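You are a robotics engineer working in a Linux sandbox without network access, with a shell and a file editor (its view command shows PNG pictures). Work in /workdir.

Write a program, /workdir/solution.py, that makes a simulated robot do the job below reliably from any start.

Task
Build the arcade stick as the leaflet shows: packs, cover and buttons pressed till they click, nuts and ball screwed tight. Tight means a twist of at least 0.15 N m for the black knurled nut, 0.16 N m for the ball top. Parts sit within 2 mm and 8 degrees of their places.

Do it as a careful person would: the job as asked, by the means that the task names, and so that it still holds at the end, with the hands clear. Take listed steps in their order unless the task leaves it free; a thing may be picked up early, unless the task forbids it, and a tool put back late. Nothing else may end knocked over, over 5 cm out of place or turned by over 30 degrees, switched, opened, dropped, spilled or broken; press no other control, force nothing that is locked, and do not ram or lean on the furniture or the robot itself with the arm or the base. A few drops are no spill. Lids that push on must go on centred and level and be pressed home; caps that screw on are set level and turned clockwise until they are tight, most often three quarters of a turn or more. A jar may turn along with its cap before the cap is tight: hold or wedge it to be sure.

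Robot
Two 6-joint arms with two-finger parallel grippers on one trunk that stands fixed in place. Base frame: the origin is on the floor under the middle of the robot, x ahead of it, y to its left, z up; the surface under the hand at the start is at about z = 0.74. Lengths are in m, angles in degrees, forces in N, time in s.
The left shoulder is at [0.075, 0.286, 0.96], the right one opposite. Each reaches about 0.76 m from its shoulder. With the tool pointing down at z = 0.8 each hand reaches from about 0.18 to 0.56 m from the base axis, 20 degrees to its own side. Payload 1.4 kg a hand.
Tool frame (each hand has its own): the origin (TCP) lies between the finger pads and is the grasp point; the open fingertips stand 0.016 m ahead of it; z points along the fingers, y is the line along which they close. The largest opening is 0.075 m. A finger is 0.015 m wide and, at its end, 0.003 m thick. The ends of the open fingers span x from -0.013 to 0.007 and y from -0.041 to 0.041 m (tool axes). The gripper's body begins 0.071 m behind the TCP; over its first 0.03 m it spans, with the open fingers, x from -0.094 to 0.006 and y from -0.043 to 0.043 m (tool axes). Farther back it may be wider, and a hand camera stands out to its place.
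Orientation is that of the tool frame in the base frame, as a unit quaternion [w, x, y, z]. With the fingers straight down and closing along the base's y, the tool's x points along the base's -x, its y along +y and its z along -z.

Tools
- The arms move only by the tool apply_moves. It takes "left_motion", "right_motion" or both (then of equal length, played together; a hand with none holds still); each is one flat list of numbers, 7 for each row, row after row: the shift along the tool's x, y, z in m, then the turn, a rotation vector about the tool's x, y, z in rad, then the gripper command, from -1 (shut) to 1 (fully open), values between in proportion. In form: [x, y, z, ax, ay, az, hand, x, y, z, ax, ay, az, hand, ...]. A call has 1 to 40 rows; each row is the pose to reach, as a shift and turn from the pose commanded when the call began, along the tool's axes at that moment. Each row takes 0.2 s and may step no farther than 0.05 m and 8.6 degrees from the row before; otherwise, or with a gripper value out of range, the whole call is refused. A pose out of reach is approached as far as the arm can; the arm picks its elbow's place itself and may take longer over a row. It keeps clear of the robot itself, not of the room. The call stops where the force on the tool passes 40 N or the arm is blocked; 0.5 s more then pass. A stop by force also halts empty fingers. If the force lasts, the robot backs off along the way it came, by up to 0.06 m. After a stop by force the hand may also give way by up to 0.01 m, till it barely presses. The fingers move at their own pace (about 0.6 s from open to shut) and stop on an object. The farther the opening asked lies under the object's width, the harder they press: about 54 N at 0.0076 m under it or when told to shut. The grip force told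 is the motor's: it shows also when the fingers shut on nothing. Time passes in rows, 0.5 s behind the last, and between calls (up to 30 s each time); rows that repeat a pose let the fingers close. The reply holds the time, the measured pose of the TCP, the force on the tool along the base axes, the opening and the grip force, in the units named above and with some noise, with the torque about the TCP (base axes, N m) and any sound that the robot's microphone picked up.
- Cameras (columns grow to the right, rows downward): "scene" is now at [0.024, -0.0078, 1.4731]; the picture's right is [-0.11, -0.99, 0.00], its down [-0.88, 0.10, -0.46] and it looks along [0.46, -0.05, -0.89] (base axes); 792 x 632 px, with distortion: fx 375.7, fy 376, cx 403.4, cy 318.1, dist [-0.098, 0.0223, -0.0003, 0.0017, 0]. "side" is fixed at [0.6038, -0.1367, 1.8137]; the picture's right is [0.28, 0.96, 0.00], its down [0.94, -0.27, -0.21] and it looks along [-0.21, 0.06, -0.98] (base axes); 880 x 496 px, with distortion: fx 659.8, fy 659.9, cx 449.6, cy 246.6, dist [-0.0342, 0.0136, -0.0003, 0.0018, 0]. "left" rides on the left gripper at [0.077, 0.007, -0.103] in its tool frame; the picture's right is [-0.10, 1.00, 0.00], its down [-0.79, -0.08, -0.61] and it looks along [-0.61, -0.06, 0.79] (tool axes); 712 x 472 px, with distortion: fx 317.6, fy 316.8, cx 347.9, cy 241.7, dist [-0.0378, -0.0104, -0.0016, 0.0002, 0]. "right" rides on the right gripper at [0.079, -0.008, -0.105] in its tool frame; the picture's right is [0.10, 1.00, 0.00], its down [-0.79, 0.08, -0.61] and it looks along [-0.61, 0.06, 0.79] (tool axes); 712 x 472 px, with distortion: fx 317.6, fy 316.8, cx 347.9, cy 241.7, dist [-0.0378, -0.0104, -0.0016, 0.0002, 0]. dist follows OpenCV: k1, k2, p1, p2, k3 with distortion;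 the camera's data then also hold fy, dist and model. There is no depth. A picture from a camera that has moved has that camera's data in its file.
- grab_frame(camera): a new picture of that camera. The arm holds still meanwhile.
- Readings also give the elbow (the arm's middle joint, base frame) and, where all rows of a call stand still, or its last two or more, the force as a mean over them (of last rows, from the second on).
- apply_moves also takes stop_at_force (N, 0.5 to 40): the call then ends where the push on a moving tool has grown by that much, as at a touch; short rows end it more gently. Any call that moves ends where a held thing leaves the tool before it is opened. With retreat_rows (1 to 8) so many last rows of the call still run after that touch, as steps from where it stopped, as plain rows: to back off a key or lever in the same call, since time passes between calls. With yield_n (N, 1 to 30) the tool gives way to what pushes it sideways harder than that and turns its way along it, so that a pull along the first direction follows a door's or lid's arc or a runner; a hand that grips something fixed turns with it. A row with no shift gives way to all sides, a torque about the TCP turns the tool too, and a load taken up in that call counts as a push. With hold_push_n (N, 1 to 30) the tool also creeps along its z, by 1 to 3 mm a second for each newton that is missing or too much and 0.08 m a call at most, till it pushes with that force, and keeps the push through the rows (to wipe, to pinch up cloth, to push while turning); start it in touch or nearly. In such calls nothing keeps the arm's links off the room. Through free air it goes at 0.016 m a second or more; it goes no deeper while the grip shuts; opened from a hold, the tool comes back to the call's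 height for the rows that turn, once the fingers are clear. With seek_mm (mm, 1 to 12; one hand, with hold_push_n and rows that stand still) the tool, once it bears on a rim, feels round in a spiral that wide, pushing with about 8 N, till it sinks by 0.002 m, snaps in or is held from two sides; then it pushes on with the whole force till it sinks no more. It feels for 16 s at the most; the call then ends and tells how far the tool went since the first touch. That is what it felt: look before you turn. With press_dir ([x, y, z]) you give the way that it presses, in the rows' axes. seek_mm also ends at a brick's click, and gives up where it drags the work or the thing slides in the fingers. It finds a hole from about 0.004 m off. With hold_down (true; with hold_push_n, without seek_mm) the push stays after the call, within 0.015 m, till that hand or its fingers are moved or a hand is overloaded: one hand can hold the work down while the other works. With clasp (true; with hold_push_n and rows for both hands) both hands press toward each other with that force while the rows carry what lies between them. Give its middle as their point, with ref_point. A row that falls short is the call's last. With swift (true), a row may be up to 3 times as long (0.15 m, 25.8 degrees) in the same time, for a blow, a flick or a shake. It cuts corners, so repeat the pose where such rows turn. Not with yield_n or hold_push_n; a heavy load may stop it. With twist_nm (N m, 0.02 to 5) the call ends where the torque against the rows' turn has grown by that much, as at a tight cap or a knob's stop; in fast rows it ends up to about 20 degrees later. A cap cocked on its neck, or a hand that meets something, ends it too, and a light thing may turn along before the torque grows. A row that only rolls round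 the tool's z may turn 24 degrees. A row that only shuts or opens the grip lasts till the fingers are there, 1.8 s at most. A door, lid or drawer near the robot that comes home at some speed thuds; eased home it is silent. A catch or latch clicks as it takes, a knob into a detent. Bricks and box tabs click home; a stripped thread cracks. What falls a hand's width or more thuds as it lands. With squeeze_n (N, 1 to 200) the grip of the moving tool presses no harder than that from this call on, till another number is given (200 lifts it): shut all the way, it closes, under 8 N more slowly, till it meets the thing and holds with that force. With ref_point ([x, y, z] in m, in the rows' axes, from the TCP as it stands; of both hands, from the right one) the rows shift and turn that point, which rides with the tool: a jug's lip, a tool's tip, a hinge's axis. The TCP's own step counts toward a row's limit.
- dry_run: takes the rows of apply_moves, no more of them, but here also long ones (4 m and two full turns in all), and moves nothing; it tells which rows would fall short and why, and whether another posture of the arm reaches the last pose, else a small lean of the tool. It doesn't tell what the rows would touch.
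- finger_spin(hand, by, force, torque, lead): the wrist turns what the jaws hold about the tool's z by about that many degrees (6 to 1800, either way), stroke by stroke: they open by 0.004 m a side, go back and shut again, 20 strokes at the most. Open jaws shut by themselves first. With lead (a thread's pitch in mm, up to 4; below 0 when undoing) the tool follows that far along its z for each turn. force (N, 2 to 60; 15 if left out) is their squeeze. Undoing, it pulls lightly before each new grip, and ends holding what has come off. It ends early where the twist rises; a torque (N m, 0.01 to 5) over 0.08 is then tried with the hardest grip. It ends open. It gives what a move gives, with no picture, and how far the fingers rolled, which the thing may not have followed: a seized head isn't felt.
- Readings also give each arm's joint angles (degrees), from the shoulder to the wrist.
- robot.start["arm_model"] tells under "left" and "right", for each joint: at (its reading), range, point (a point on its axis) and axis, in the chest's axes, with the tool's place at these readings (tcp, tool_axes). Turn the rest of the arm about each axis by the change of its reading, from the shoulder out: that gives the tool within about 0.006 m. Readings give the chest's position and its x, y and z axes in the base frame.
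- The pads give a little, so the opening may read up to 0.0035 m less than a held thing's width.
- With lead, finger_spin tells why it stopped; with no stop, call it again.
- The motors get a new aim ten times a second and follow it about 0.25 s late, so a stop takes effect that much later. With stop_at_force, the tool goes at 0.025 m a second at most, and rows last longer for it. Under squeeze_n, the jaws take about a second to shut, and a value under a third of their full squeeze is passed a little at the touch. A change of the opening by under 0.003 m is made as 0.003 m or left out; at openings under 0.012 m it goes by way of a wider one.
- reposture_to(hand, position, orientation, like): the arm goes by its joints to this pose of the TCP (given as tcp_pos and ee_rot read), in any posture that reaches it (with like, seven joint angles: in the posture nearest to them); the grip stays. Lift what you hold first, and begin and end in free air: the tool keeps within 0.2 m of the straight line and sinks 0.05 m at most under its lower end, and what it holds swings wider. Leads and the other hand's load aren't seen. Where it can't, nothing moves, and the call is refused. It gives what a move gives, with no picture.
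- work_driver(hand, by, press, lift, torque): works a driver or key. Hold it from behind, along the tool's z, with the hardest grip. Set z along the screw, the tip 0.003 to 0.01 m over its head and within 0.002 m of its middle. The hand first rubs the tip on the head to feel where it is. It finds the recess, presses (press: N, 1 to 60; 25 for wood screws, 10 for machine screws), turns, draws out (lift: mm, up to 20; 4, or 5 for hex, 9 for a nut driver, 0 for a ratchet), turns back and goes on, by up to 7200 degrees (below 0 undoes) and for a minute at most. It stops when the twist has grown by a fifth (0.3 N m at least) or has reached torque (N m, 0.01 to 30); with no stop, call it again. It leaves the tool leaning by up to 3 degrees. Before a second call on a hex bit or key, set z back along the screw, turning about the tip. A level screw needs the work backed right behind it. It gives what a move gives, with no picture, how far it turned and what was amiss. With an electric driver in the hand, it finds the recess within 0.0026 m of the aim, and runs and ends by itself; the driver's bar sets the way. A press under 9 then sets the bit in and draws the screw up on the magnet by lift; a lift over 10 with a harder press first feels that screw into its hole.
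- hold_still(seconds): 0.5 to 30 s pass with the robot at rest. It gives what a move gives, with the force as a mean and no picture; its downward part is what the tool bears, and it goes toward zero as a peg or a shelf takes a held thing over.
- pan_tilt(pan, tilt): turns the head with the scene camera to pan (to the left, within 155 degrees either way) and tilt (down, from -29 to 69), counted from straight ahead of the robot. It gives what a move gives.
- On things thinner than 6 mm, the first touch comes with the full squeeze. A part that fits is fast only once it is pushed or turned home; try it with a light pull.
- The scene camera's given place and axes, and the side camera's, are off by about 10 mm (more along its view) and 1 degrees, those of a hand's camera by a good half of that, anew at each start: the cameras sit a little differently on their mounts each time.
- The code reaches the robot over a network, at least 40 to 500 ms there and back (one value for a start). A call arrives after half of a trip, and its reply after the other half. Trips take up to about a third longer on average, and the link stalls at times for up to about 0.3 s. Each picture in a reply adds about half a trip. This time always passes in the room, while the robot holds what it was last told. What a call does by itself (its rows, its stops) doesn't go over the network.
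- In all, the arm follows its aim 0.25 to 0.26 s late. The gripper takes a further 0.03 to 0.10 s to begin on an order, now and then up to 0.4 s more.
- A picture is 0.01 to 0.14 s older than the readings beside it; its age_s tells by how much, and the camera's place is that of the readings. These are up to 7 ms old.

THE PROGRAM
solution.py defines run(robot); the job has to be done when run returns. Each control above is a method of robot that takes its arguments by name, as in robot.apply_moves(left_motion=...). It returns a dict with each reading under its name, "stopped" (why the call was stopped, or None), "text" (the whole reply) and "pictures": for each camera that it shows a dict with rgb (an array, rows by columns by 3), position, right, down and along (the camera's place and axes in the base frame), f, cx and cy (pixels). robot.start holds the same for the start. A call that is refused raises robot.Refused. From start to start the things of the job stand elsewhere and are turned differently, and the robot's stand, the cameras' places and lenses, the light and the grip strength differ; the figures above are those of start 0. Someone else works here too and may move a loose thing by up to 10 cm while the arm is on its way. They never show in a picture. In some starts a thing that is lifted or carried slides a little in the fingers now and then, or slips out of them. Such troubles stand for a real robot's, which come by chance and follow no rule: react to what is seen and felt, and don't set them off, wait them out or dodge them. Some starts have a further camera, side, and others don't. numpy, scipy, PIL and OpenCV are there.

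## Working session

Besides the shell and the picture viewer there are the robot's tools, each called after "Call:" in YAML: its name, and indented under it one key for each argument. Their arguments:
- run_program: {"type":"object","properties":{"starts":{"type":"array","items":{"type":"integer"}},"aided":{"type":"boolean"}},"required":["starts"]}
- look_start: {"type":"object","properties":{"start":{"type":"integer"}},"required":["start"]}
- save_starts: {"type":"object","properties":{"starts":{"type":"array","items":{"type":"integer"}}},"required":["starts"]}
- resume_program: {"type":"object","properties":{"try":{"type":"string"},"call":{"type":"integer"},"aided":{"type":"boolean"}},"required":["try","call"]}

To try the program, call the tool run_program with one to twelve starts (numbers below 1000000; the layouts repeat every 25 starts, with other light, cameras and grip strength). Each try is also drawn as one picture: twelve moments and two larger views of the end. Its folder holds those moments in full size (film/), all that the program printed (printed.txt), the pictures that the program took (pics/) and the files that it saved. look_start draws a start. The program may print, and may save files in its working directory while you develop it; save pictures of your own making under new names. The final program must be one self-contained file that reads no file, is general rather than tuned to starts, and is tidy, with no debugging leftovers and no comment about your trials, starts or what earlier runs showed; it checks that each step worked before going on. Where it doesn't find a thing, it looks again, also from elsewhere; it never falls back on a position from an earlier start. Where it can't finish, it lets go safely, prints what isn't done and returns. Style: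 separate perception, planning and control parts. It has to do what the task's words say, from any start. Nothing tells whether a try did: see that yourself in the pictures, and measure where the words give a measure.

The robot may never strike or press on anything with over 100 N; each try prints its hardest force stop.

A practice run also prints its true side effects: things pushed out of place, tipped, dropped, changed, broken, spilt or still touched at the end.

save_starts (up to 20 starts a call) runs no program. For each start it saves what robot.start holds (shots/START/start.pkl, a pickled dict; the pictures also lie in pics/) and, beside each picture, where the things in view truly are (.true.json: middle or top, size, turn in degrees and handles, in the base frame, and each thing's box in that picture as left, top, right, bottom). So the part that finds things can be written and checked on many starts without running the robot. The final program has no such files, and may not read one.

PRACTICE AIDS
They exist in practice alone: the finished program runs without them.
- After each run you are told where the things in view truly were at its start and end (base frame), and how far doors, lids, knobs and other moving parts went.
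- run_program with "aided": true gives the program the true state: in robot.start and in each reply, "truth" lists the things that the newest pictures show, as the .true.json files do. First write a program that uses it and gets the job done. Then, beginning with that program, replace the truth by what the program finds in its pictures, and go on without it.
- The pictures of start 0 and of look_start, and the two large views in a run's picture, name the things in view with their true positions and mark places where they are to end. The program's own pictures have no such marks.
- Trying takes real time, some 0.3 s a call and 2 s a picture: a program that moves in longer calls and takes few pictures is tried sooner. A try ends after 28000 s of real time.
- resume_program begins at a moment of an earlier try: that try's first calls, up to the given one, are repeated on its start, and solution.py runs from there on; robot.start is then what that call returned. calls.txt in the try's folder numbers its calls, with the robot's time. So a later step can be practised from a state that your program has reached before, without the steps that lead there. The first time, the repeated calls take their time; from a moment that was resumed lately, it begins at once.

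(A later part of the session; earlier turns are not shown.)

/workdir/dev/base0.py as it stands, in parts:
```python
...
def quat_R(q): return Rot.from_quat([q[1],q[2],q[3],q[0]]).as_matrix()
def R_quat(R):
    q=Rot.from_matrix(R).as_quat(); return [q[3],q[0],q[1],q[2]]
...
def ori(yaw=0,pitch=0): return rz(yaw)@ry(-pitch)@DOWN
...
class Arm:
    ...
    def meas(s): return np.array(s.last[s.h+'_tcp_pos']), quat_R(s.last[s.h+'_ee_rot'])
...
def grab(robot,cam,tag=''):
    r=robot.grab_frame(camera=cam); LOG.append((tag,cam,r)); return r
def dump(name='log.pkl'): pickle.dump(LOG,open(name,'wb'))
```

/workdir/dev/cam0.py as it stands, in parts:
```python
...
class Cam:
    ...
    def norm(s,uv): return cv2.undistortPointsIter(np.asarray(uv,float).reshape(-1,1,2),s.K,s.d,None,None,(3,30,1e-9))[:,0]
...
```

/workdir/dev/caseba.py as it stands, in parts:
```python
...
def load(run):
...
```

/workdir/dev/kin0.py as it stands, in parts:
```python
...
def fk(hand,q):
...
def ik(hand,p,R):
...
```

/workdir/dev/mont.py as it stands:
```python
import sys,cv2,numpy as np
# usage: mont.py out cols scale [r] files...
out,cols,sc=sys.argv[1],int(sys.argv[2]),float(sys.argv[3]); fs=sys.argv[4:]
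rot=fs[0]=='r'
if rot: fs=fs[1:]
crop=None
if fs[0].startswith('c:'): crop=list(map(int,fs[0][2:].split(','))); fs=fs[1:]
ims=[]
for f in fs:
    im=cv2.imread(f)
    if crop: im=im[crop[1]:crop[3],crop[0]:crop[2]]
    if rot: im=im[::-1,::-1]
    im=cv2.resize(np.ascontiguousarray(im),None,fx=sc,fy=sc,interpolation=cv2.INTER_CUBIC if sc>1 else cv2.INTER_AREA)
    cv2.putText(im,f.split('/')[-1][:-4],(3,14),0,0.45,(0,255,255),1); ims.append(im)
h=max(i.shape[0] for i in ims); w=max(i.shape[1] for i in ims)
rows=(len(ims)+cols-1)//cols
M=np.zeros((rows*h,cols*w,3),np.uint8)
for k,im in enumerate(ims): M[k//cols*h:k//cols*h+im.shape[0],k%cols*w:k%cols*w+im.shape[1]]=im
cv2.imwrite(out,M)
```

```bash
cd /workdir; cat > dev/e4.py <<'EOF'
REC=[]
def q_of(A):
    return ik(A.h,np.array(A.last[A.h+'_tcp_pos']),quat_R(A.last[A.h+'_ee_rot']))
def play(A,qs,g=None,tag='',**kw):
    g=A.g if g is None else g; rows=[]
    for q in qs:
        p,R=fk(A.h,q); rows+=list(A.R.T@(p-A.p))+list(Rot.from_matrix(A.R.T@R).as_rotvec())+[g]
    A.last=A.r.apply_moves(**{A.h+'_motion':[float(x) for x in rows]},**kw); A.p,A.R=p,R; A.g=g; A.qc=np.array(qs[-1])
    REC.append(dict(tag=tag,hand=A.h,qc=A.qc,q=q_of(A),last={k:v for k,v in A.last.items() if k!='pictures'},kw=kw))
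def jmove(A,q1,g=None,hold=2,tag='',**kw):
    q0=ik(A.h,A.p,A.R)
    for n in range(1,200):
        P=[fk(A.h,q0+(q1-q0)*i/n) for i in range(n+1)]
        if all(np.linalg.norm(a[0]-b[0])<0.045 and np.degrees(Rot.from_matrix(a[1].T@b[1]).magnitude())<8.2 for a,b in zip(P,P[1:])): break
    Q=[q0+(q1-q0)*i/n for i in range(1,n+1)]+[q1]*hold
    for k in range(0,len(Q),40): play(A,Q[k:k+40],g,tag,**kw)
def line(A,d,n,hold=0,**kw):
    play(A,[ik(A.h,A.p+np.array(d)*min(i,n)/n,A.R) for i in range(1,n+1+hold)],**kw)
def run(robot):
    L,R=Arm(robot,'left'),Arm(robot,'right')
    jmove(R,ik('right',[0.3,-0.45,1.0],ori(-20)),tag='go')
    jmove(L,ik('left',[0.33,0.07,0.95],ori(-90,0)),tag='go')
    for p,o in (([0.33,-0.14,1.03],ori(90,55)),):
        jmove(R,ik('right',p,o)); grab(robot,'right')
        jmove(L,ik('left',[0.33,0.09,0.95],ori(0,0))); grab(robot,'right'); grab(robot,'scene')
    jmove(R,ik('right',[0.3,-0.45,1.0],ori(-20)),tag='go')
    jmove(L,ik('left',[0.36,0.0,0.90],ori(-40,0)),g=-1,tag='go')
    q0=L.qc.copy()
    for k in (0.2,0.4,0.6,0.8,1,1.3,1.6,1.3,1,0.6,0.3,0,-0.3,-0.6,-1): play(L,[q0+k*np.array([.5,1,-1,1,1,1])]*2,tag='step')
    B=np.array([.25,.8,.6,.6,.55,.5]); rng=np.random.default_rng(0)
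    for k in range(5):
        qt=q0+rng.normal(0,2,6); play(L,[qt+B*a for a in (2,2,-1.7,-1.7,1.4,1.4,-1.1,-1.1,.8,.8,0,0)],tag='dither')
    for k in range(3):
        qt=q0+rng.normal(0,2,6); qc=qt+B*np.sign(qt-q_of(L))*.7
        for it in range(4):
            play(L,[qc]*3,tag='servo'); REC[-1]['qt']=qt; e=qt-q_of(L); qc=np.where(abs(e)<.03,qc,np.where(e*(qc-q_of(L))>0,qc+e,qt+B*np.sign(e)*.7))
    jmove(L,ik('left',[0.35,-0.03,0.85],ori(-40,0)),tag='go')
    line(L,[0,0,-0.06],6,tag='touch',stop_at_force=4)
    L.p,L.R=L.meas(); play(L,[q_of(L)]*3,tag='after')
    for k in range(5): line(L,[0,0,-0.008],2,hold=3,tag='push')
    for k in range(5): line(L,[0,0,0.008],2,hold=3,tag='unpush')
    line(L,[0,0,0.03],2,hold=3,tag='up'); line(L,[0,0,-0.027],2,hold=3,tag='down')
    play(L,[L.qc]*12,tag='holdpush',hold_push_n=20)
    play(L,[L.qc]*3,tag='after')
    line(L,[0,0,0.04],2,hold=3,tag='up')
    L.last=robot.reposture_to(hand='left',position=[0.33,0.1,0.9],orientation=[float(x) for x in R_quat(ori(-20))]); L.p,L.R=np.array([0.33,0.1,0.9]),ori(-20)
    L.qc=ik('left',L.p,L.R); play(L,[L.qc]*2,tag='repost')
    pickle.dump(REC,open('rec.pkl','wb')); dump()
EOF
cat dev/base0.py dev/kin0.py dev/e4.py > solution.py; python3 -c "
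exec(open('solution.py').read())
print(ik('right',[0.33,-0.14,1.03],ori(90,55)),ik('left',[0.33,0.07,0.95],ori(-90,0)))"
```

```text
[ 10.28871415  -3.4603403  105.03684099  64.11368432  36.2949678
 -72.43829367] [ 45.4212849   25.24169281  80.44850679  74.30980041  90.
 -44.5787151 ]
```

Call:
run_program:
  starts: [0]

```text
start 0: the program crashed; ended at 42 s after 27 calls; force stops 0; side effects: none; picture: runs/006_start0/film.png
truly, at the start (base frame, m): lever unit middle [0.445, 0.125, 0.782], turned -90.0 degrees; shaft sleeve middle [0.262, -0.114, 0.762], turned 94.0 degrees; dust washer middle [0.335, 0.165, 0.758], turned -90.0 degrees; battery pack middle [0.45, 0.285, 0.756], turned 158.0 degrees; encoder module middle [0.491, 0.185, 0.757], turned 19.0 degrees; bay cover middle [0.27, 0.19, 0.755], turned -90.0 degrees; black knurled nut middle [0.296, -0.308, 0.755], turned 8.0 degrees; black knurled nut middle [0.264, 0.102, 0.755], turned -106.0 degrees; ball top middle [0.313, 0.333, 0.757], turned 159.0 degrees; small white button middle [0.407, -0.457, 0.762], turned -88.0 degrees; small orange button middle [0.228, -0.199, 0.762], turned 93.0 degrees; small white button middle [0.254, -0.441, 0.762], turned 30.0 degrees; large red button middle [0.468, -0.351, 0.762], turned 3.0 degrees; large yellow button middle [0.313, -0.438, 0.762], turned 146.0 degrees; large green button middle [0.404, -0.359, 0.762], turned 173.0 degrees; large blue button middle [0.246, -0.343, 0.762], turned 140.0 degrees
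truly, at the end (base frame, m): lever unit middle [0.445, 0.125, 0.782], turned -90.0 degrees; shaft sleeve middle [0.262, -0.114, 0.762], turned 94.0 degrees; dust washer middle [0.335, 0.165, 0.758], turned -90.0 degrees; battery pack middle [0.45, 0.285, 0.756], turned 158.0 degrees; encoder module middle [0.491, 0.185, 0.757], turned 19.0 degrees; bay cover middle [0.27, 0.19, 0.755], turned -90.0 degrees; black knurled nut middle [0.296, -0.308, 0.755], turned 8.0 degrees; black knurled nut middle [0.264, 0.102, 0.755], turned -106.0 degrees; ball top middle [0.313, 0.333, 0.757], turned 159.0 degrees; small white button middle [0.407, -0.457, 0.762], turned -88.0 degrees; small orange button middle [0.228, -0.199, 0.762], turned 93.0 degrees; small white button middle [0.254, -0.441, 0.762], turned 30.0 degrees; large red button middle [0.468, -0.351, 0.762], turned 3.0 degrees; large yellow button middle [0.313, -0.438, 0.762], turned 146.0 degrees; large green button middle [0.404, -0.359, 0.762], turned 173.0 degrees; large blue button middle [0.246, -0.343, 0.762], turned 140.0 degrees
Traceback (most recent call last):
  File "solution.py", line 95, in run
    qt=q0+rng.normal(0,2,6); play(L,[qt+B*a for a in (2,2,-1.7,-1.7,1.4,1.4,-1.1,-1.1,.8,.8,0,0)],tag='dither')
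                             ~~~~^^^^^^^^^^^^^^^^^^^^^^^^^^^^^^^^^^^^^^^^^^^^^^^^^^^^^^^^^^^^^^^^^^^^^^^^^^^^^^
  File "solution.py", line 71, in play
    A.last=A.r.apply_moves(**{A.h+'_motion':[float(x) for x in rows]},**kw); A.p,A.R=p,R; A.g=g; A.qc=np.array(qs[-1])
           ~~~~~~~~~~~~~~~^^^^^^^^^^^^^^^^^^^^^^^^^^^^^^^^^^^^^^^^^^^^^^^^^
Refused: row 1 steps farther than a row can; nothing moved
```

```bash
cd /workdir; cat > /tmp/t.py <<'EOF'
exec(open('dev/core0.py').read()); exec(open('dev/kin0.py').read())
np.set_printoptions(precision=2)
for r in pickle.load(open('runs/006_start0/rec.pkl','rb')):
    if r['hand']!='left': continue
    l=r['last']; pc=fk('left',r['qc'])[0]; p=np.array(l['left_tcp_pos'])
    print(r['tag'],l['t'],'q-qc',r['q']-r['qc'],'dp',((p-pc)*1000).round(1),('q',r['q']) [1] if r['tag']=='step' else (p*1000).round(1),l['left_wrist_force'],l['left_ft_torque'] if 'push' in r['tag'] else '',l['stopped'] or '', (r['q']-r['qt'],((p-fk('left',r['qt'])[0])*1000).round(1)) if 'qt' in r else '')
    if r['tag'] in('touch','holdpush'): print([x for x in l['text'].split('\n') if not x.startswith(('left_','right_','chest','head'))])
EOF
python3 /tmp/t.py; P=runs/006_start0/pics; ls $P/*png; python3 dev/mont.py v/a.png 2 1.2 r $(ls $P/*right.png | tail -2)
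```

```text
runs/006_start0/pics/000_left.png
runs/006_start0/pics/000_right.png
runs/006_start0/pics/000_scene.png
runs/006_start0/pics/000_side.png
runs/006_start0/pics/005_right.png
runs/006_start0/pics/008_right.png
runs/006_start0/pics/009_scene.pngTraceback (most recent call last):
  File "/tmp/t.py", line 3, in <module>
    for r in pickle.load(open('runs/006_start0/rec.pkl','rb')):
                         ~~~~^^^^^^^^^^^^^^^^^^^^^^^^^^^^^^^^
FileNotFoundError: [Errno 2] No such file or directory: 'runs/006_start0/rec.pkl'
```

View /workdir/v/a.png

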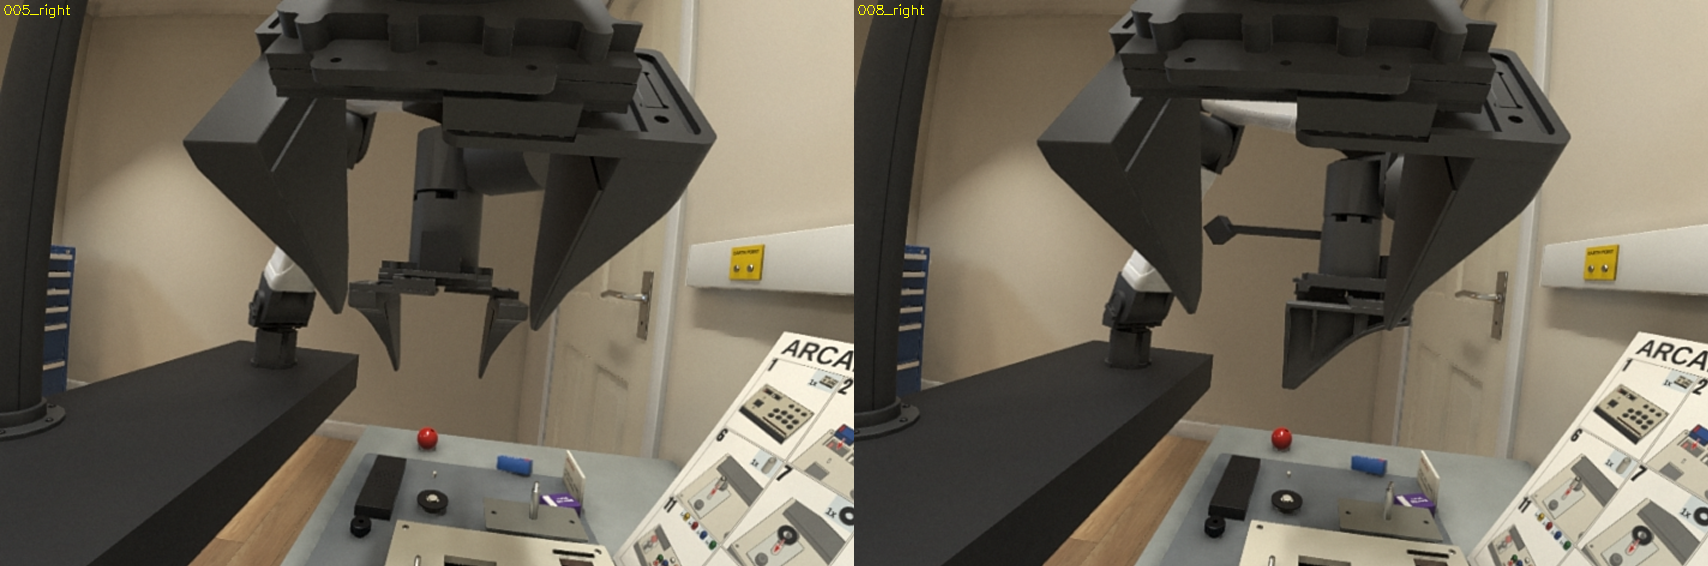

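```bash
cd /workdir && ls -la . dev src v runs | head -120 && cat dev/base0.py dev/kin0.py dev/e4.py
```

```text
.:
total 44
drwxr-xr-x  9 agent agent 4096 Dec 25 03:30 .
drwxr-xr-x 22 root  root  4096 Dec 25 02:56 ..
drwxr-xr-x  2 agent agent 4096 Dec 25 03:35 dev
drwxr-xr-x  2 agent agent 4096 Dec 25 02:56 pics
drwxr-xr-x  9 agent agent 4096 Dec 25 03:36 runs
drwxr-xr-x 27 agent agent 4096 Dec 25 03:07 shots
-rw-r--r--  1 agent agent 6425 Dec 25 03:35 solution.py
drwxr-xr-x  2 agent agent 4096 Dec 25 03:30 src
drwxr-xr-x  3 agent agent 4096 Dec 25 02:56 start0
drwxr-xr-x  3 agent agent 4096 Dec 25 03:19 v

dev:
total 412
drwxr-xr-x 2 agent agent   4096 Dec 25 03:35 .
drwxr-xr-x 9 agent agent   4096 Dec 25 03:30 ..
-rw-r--r-- 1 agent agent   1756 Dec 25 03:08 base0.py
-rw-r--r-- 1 agent agent 355334 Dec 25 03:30 cal.pkl
-rw-r--r-- 1 agent agent   1452 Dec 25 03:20 cam0.py
-rw-r--r-- 1 agent agent   6139 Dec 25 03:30 caseba.py
-rw-r--r-- 1 agent agent   2625 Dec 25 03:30 core0.py
-rw-r--r-- 1 agent agent    647 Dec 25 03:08 e1.py
-rw-r--r-- 1 agent agent   1803 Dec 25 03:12 e2.py
-rw-r--r-- 1 agent agent   2073 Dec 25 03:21 e3.py
-rw-r--r-- 1 agent agent   2941 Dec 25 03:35 e4.py
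-rw-r--r-- 1 agent agent   5358 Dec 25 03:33 fingba.py
-rw-r--r-- 1 agent agent   1728 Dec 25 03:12 kin0.py
-rw-r--r-- 1 agent agent   3408 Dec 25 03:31 kinfit.py
-rw-r--r-- 1 agent agent    844 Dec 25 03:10 mont.py

runs:
total 36
drwxr-xr-x 9 agent agent 4096 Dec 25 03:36 .
drwxr-xr-x 9 agent agent 4096 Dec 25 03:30 ..
drwxr-xr-x 4 agent agent 4096 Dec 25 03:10 003_start0
drwxr-xr-x 4 agent agent 4096 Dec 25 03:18 004_start0
drwxr-xr-x 4 agent agent 4096 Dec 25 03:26 005_start0
drwxr-xr-x 4 agent agent 4096 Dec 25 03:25 005_start20
drwxr-xr-x 4 agent agent 4096 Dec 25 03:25 005_start4
drwxr-xr-x 4 agent agent 4096 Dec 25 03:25 005_start9
drwxr-xr-x 4 agent agent 4096 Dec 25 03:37 006_start0

src:
total 8
drwxr-xr-x 2 agent agent 4096 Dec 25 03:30 .
drwxr-xr-x 9 agent agent 4096 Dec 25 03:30 ..

v:
total 11416
drwxr-xr-x 3 agent agent    4096 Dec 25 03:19 .
drwxr-xr-x 9 agent agent    4096 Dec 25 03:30 ..
-rw-r--r-- 1 agent agent 1195020 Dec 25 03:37 a.png
-rw-r--r-- 1 agent agent 2485803 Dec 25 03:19 b.png
drwxr-xr-x 2 agent agent    4096 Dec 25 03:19 r4
-rw-r--r-- 1 agent agent 2652706 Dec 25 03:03 side_a.png
-rw-r--r-- 1 agent agent 2579060 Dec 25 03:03 side_b.png
-rw-r--r-- 1 agent agent 2760629 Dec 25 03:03 side_c.png
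import numpy as np, pickle, time
from scipy.spatial.transform import Rotation as Rot

def quat_R(q): return Rot.from_quat([q[1],q[2],q[3],q[0]]).as_matrix()
def R_quat(R):
    q=Rot.from_matrix(R).as_quat(); return [q[3],q[0],q[1],q[2]]
DOWN=np.diag([-1.,1.,-1.])
def rz(d): return Rot.from_euler('z',d,degrees=True).as_matrix()
def ry(d): return Rot.from_euler('y',d,degrees=True).as_matrix()
def rx(d): return Rot.from_euler('x',d,degrees=True).as_matrix()
def ori(yaw=0,pitch=0): return rz(yaw)@ry(-pitch)@DOWN
LOG=[]
class Arm:
    def __init__(s,robot,hand):
        s.r=robot; s.h=hand; s.last=robot.start
        s.p=np.array(robot.start[hand+'_tcp_pos']); s.R=quat_R(robot.start[hand+'_ee_rot']); s.g=1.0
    def meas(s): return np.array(s.last[s.h+'_tcp_pos']), quat_R(s.last[s.h+'_ee_rot'])
    def goto(s,p,R=None,g=None,step=0.04,hold=0,**kw):
        p=np.array(p,float); R=s.R if R is None else R; g=s.g if g is None else g
        d=s.R.T@(p-s.p); w=Rot.from_matrix(s.R.T@R).as_rotvec()
        n=max(1,int(np.ceil(max(np.linalg.norm(d)/step,np.degrees(np.linalg.norm(w))/8))))
        rows=[]
        for i in list(range(1,n+1))+[n]*hold: rows+=list(d*i/n)+list(w*i/n)+[g]
        s.last=s.r.apply_moves(**{s.h+'_motion':[float(x) for x in rows]},**kw)
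        s.p,s.R,s.g=p,R,g
        pm,Rm=s.meas()
        print(s.h,'goto',np.round(p,4),'err mm',np.round((pm-p)*1000,1),'deg',np.round(np.degrees(Rot.from_matrix(Rm@R.T).as_rotvec()),1),'F',s.last[s.h+'_wrist_force'],'q',s.last[s.h+'_joint angles'],'stop',s.last['stopped'],'pics',list(s.last['pictures']))
        return s.last
def grab(robot,cam,tag=''):
    r=robot.grab_frame(camera=cam); LOG.append((tag,cam,r)); return r
def dump(name='log.pkl'): pickle.dump(LOG,open(name,'wb'))
QLIM=np.array([[-148,173],[-88,118],[2,175],[-88,88],[2,178],[-118,118]],float)
SIDE={'left':1.0,'right':-1.0}
def fk(hand,q):
    s=SIDE[hand]; a=np.radians(q)
    R=rz(-s*q[0]); p=np.array([0.06,0.3*s,0.96])+R@[0.02,0,0]
    R=R@ry(q[1]); p=p+R@[0,0,0.264]
    R=R@ry(q[2]-90); p=p+R@[0.245,0,0.06]
    R=R@ry(q[3]); p=p+R@[0.074,0,0]
    R=R@rz(s*(q[4]-90)); p=p+R@[0.1663,0,0]
    R=R@rx(-s*q[5])@np.array([[0,0,1.],[0,1,0],[-1,0,0]])
    return p+0.044*R[:,0],R
def ik(hand,p,R):
    s=SIDE[hand]; z=R[:,2]; w=np.asarray(p)-0.1663*z-0.044*R[:,0]-[0.06,0.3*s,0.96]
    az=np.degrees(np.arctan2(w[1],w[0])); A=rz(az); zl=A.T@z; wl=A.T@w
    yaw=np.degrees(np.arcsin(np.clip(zl[1],-1,1))); pit=np.arctan2(-zl[2],zl[0])
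    u=wl[0]-0.02-0.074*np.cos(pit); v=wl[2]+0.074*np.sin(pit)
    l1,l2=0.264,np.hypot(0.245,0.06); d=np.hypot(u,v)
    c=(d*d-l1*l1-l2*l2)/(2*l1*l2)
    if abs(c)>1: return None
    e=np.arccos(c); q2=np.degrees(np.arctan2(u,v)-np.arctan2(l2*np.sin(e),l1+l2*np.cos(e)))
    q3=np.degrees(e+np.arctan2(0.06,0.245)); q4=np.degrees(pit)-q2-(q3-90)
    M=(A@ry(np.degrees(pit))@rz(yaw)).T@R@np.array([[0,0,1.],[0,1,0],[-1,0,0]]).T
    return np.array([-s*az,q2,q3,q4,90+s*yaw,-s*np.degrees(np.arctan2(M[2,1],M[1,1]))])
def ok(hand,p,R,m=2):
    q=ik(hand,p,R); return q is not None and (q>QLIM[:,0]+m).all() and (q<QLIM[:,1]-m).all() and q[2]>25

CAM={'left':np.array([0.077,0.007,-0.103]),'right':np.array([0.079,-0.008,-0.105])}
def view(arm,tgt,d,yaw,pitch=0,ang=16):
    R=ori(yaw,pitch); ray=np.array([-np.sin(np.radians(ang)),0,np.cos(np.radians(ang))])
    p=np.array(tgt)-R@(CAM[arm.h]+ray*d)
    if not ok(arm.h,p,R): print('UNREACH',tgt,yaw,pitch); return False
    arm.goto(p,R,hold=1); return True
REC=[]
def q_of(A):
    return ik(A.h,np.array(A.last[A.h+'_tcp_pos']),quat_R(A.last[A.h+'_ee_rot']))
def play(A,qs,g=None,tag='',**kw):
    g=A.g if g is None else g; rows=[]
    for q in qs:
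        p,R=fk(A.h,q); rows+=list(A.R.T@(p-A.p))+list(Rot.from_matrix(A.R.T@R).as_rotvec())+[g]
    A.last=A.r.apply_moves(**{A.h+'_motion':[float(x) for x in rows]},**kw); A.p,A.R=p,R; A.g=g; A.qc=np.array(qs[-1])
    REC.append(dict(tag=tag,hand=A.h,qc=A.qc,q=q_of(A),last={k:v for k,v in A.last.items() if k!='pictures'},kw=kw))
def jmove(A,q1,g=None,hold=2,tag='',**kw):
    q0=ik(A.h,A.p,A.R)
    for n in range(1,200):
        P=[fk(A.h,q0+(q1-q0)*i/n) for i in range(n+1)]
        if all(np.linalg.norm(a[0]-b[0])<0.045 and np.degrees(Rot.from_matrix(a[1].T@b[1]).magnitude())<8.2 for a,b in zip(P,P[1:])): break
    Q=[q0+(q1-q0)*i/n for i in range(1,n+1)]+[q1]*hold
    for k in range(0,len(Q),40): play(A,Q[k:k+40],g,tag,**kw)
def line(A,d,n,hold=0,**kw):
    play(A,[ik(A.h,A.p+np.array(d)*min(i,n)/n,A.R) for i in range(1,n+1+hold)],**kw)
def run(robot):
    L,R=Arm(robot,'left'),Arm(robot,'right')
    jmove(R,ik('right',[0.3,-0.45,1.0],ori(-20)),tag='go')
    jmove(L,ik('left',[0.33,0.07,0.95],ori(-90,0)),tag='go')
    for p,o in (([0.33,-0.14,1.03],ori(90,55)),):
        jmove(R,ik('right',p,o)); grab(robot,'right')
        jmove(L,ik('left',[0.33,0.09,0.95],ori(0,0))); grab(robot,'right'); grab(robot,'scene')
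    jmove(R,ik('right',[0.3,-0.45,1.0],ori(-20)),tag='go')
    jmove(L,ik('left',[0.36,0.0,0.90],ori(-40,0)),g=-1,tag='go')
    q0=L.qc.copy()
    for k in (0.2,0.4,0.6,0.8,1,1.3,1.6,1.3,1,0.6,0.3,0,-0.3,-0.6,-1): play(L,[q0+k*np.array([.5,1,-1,1,1,1])]*2,tag='step')
    B=np.array([.25,.8,.6,.6,.55,.5]); rng=np.random.default_rng(0)
    for k in range(5):
        qt=q0+rng.normal(0,2,6); play(L,[qt+B*a for a in (2,2,-1.7,-1.7,1.4,1.4,-1.1,-1.1,.8,.8,0,0)],tag='dither')
    for k in range(3):
        qt=q0+rng.normal(0,2,6); qc=qt+B*np.sign(qt-q_of(L))*.7
        for it in range(4):
            play(L,[qc]*3,tag='servo'); REC[-1]['qt']=qt; e=qt-q_of(L); qc=np.where(abs(e)<.03,qc,np.where(e*(qc-q_of(L))>0,qc+e,qt+B*np.sign(e)*.7))
    jmove(L,ik('left',[0.35,-0.03,0.85],ori(-40,0)),tag='go')
    line(L,[0,0,-0.06],6,tag='touch',stop_at_force=4)
    L.p,L.R=L.meas(); play(L,[q_of(L)]*3,tag='after')
    for k in range(5): line(L,[0,0,-0.008],2,hold=3,tag='push')
    for k in range(5): line(L,[0,0,0.008],2,hold=3,tag='unpush')
    line(L,[0,0,0.03],2,hold=3,tag='up'); line(L,[0,0,-0.027],2,hold=3,tag='down')
    play(L,[L.qc]*12,tag='holdpush',hold_push_n=20)
    play(L,[L.qc]*3,tag='after')
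    line(L,[0,0,0.04],2,hold=3,tag='up')
    L.last=robot.reposture_to(hand='left',position=[0.33,0.1,0.9],orientation=[float(x) for x in R_quat(ori(-20))]); L.p,L.R=np.array([0.33,0.1,0.9]),ori(-20)
    L.qc=ik('left',L.p,L.R); play(L,[L.qc]*2,tag='repost')
    pickle.dump(REC,open('rec.pkl','wb')); dump()
```

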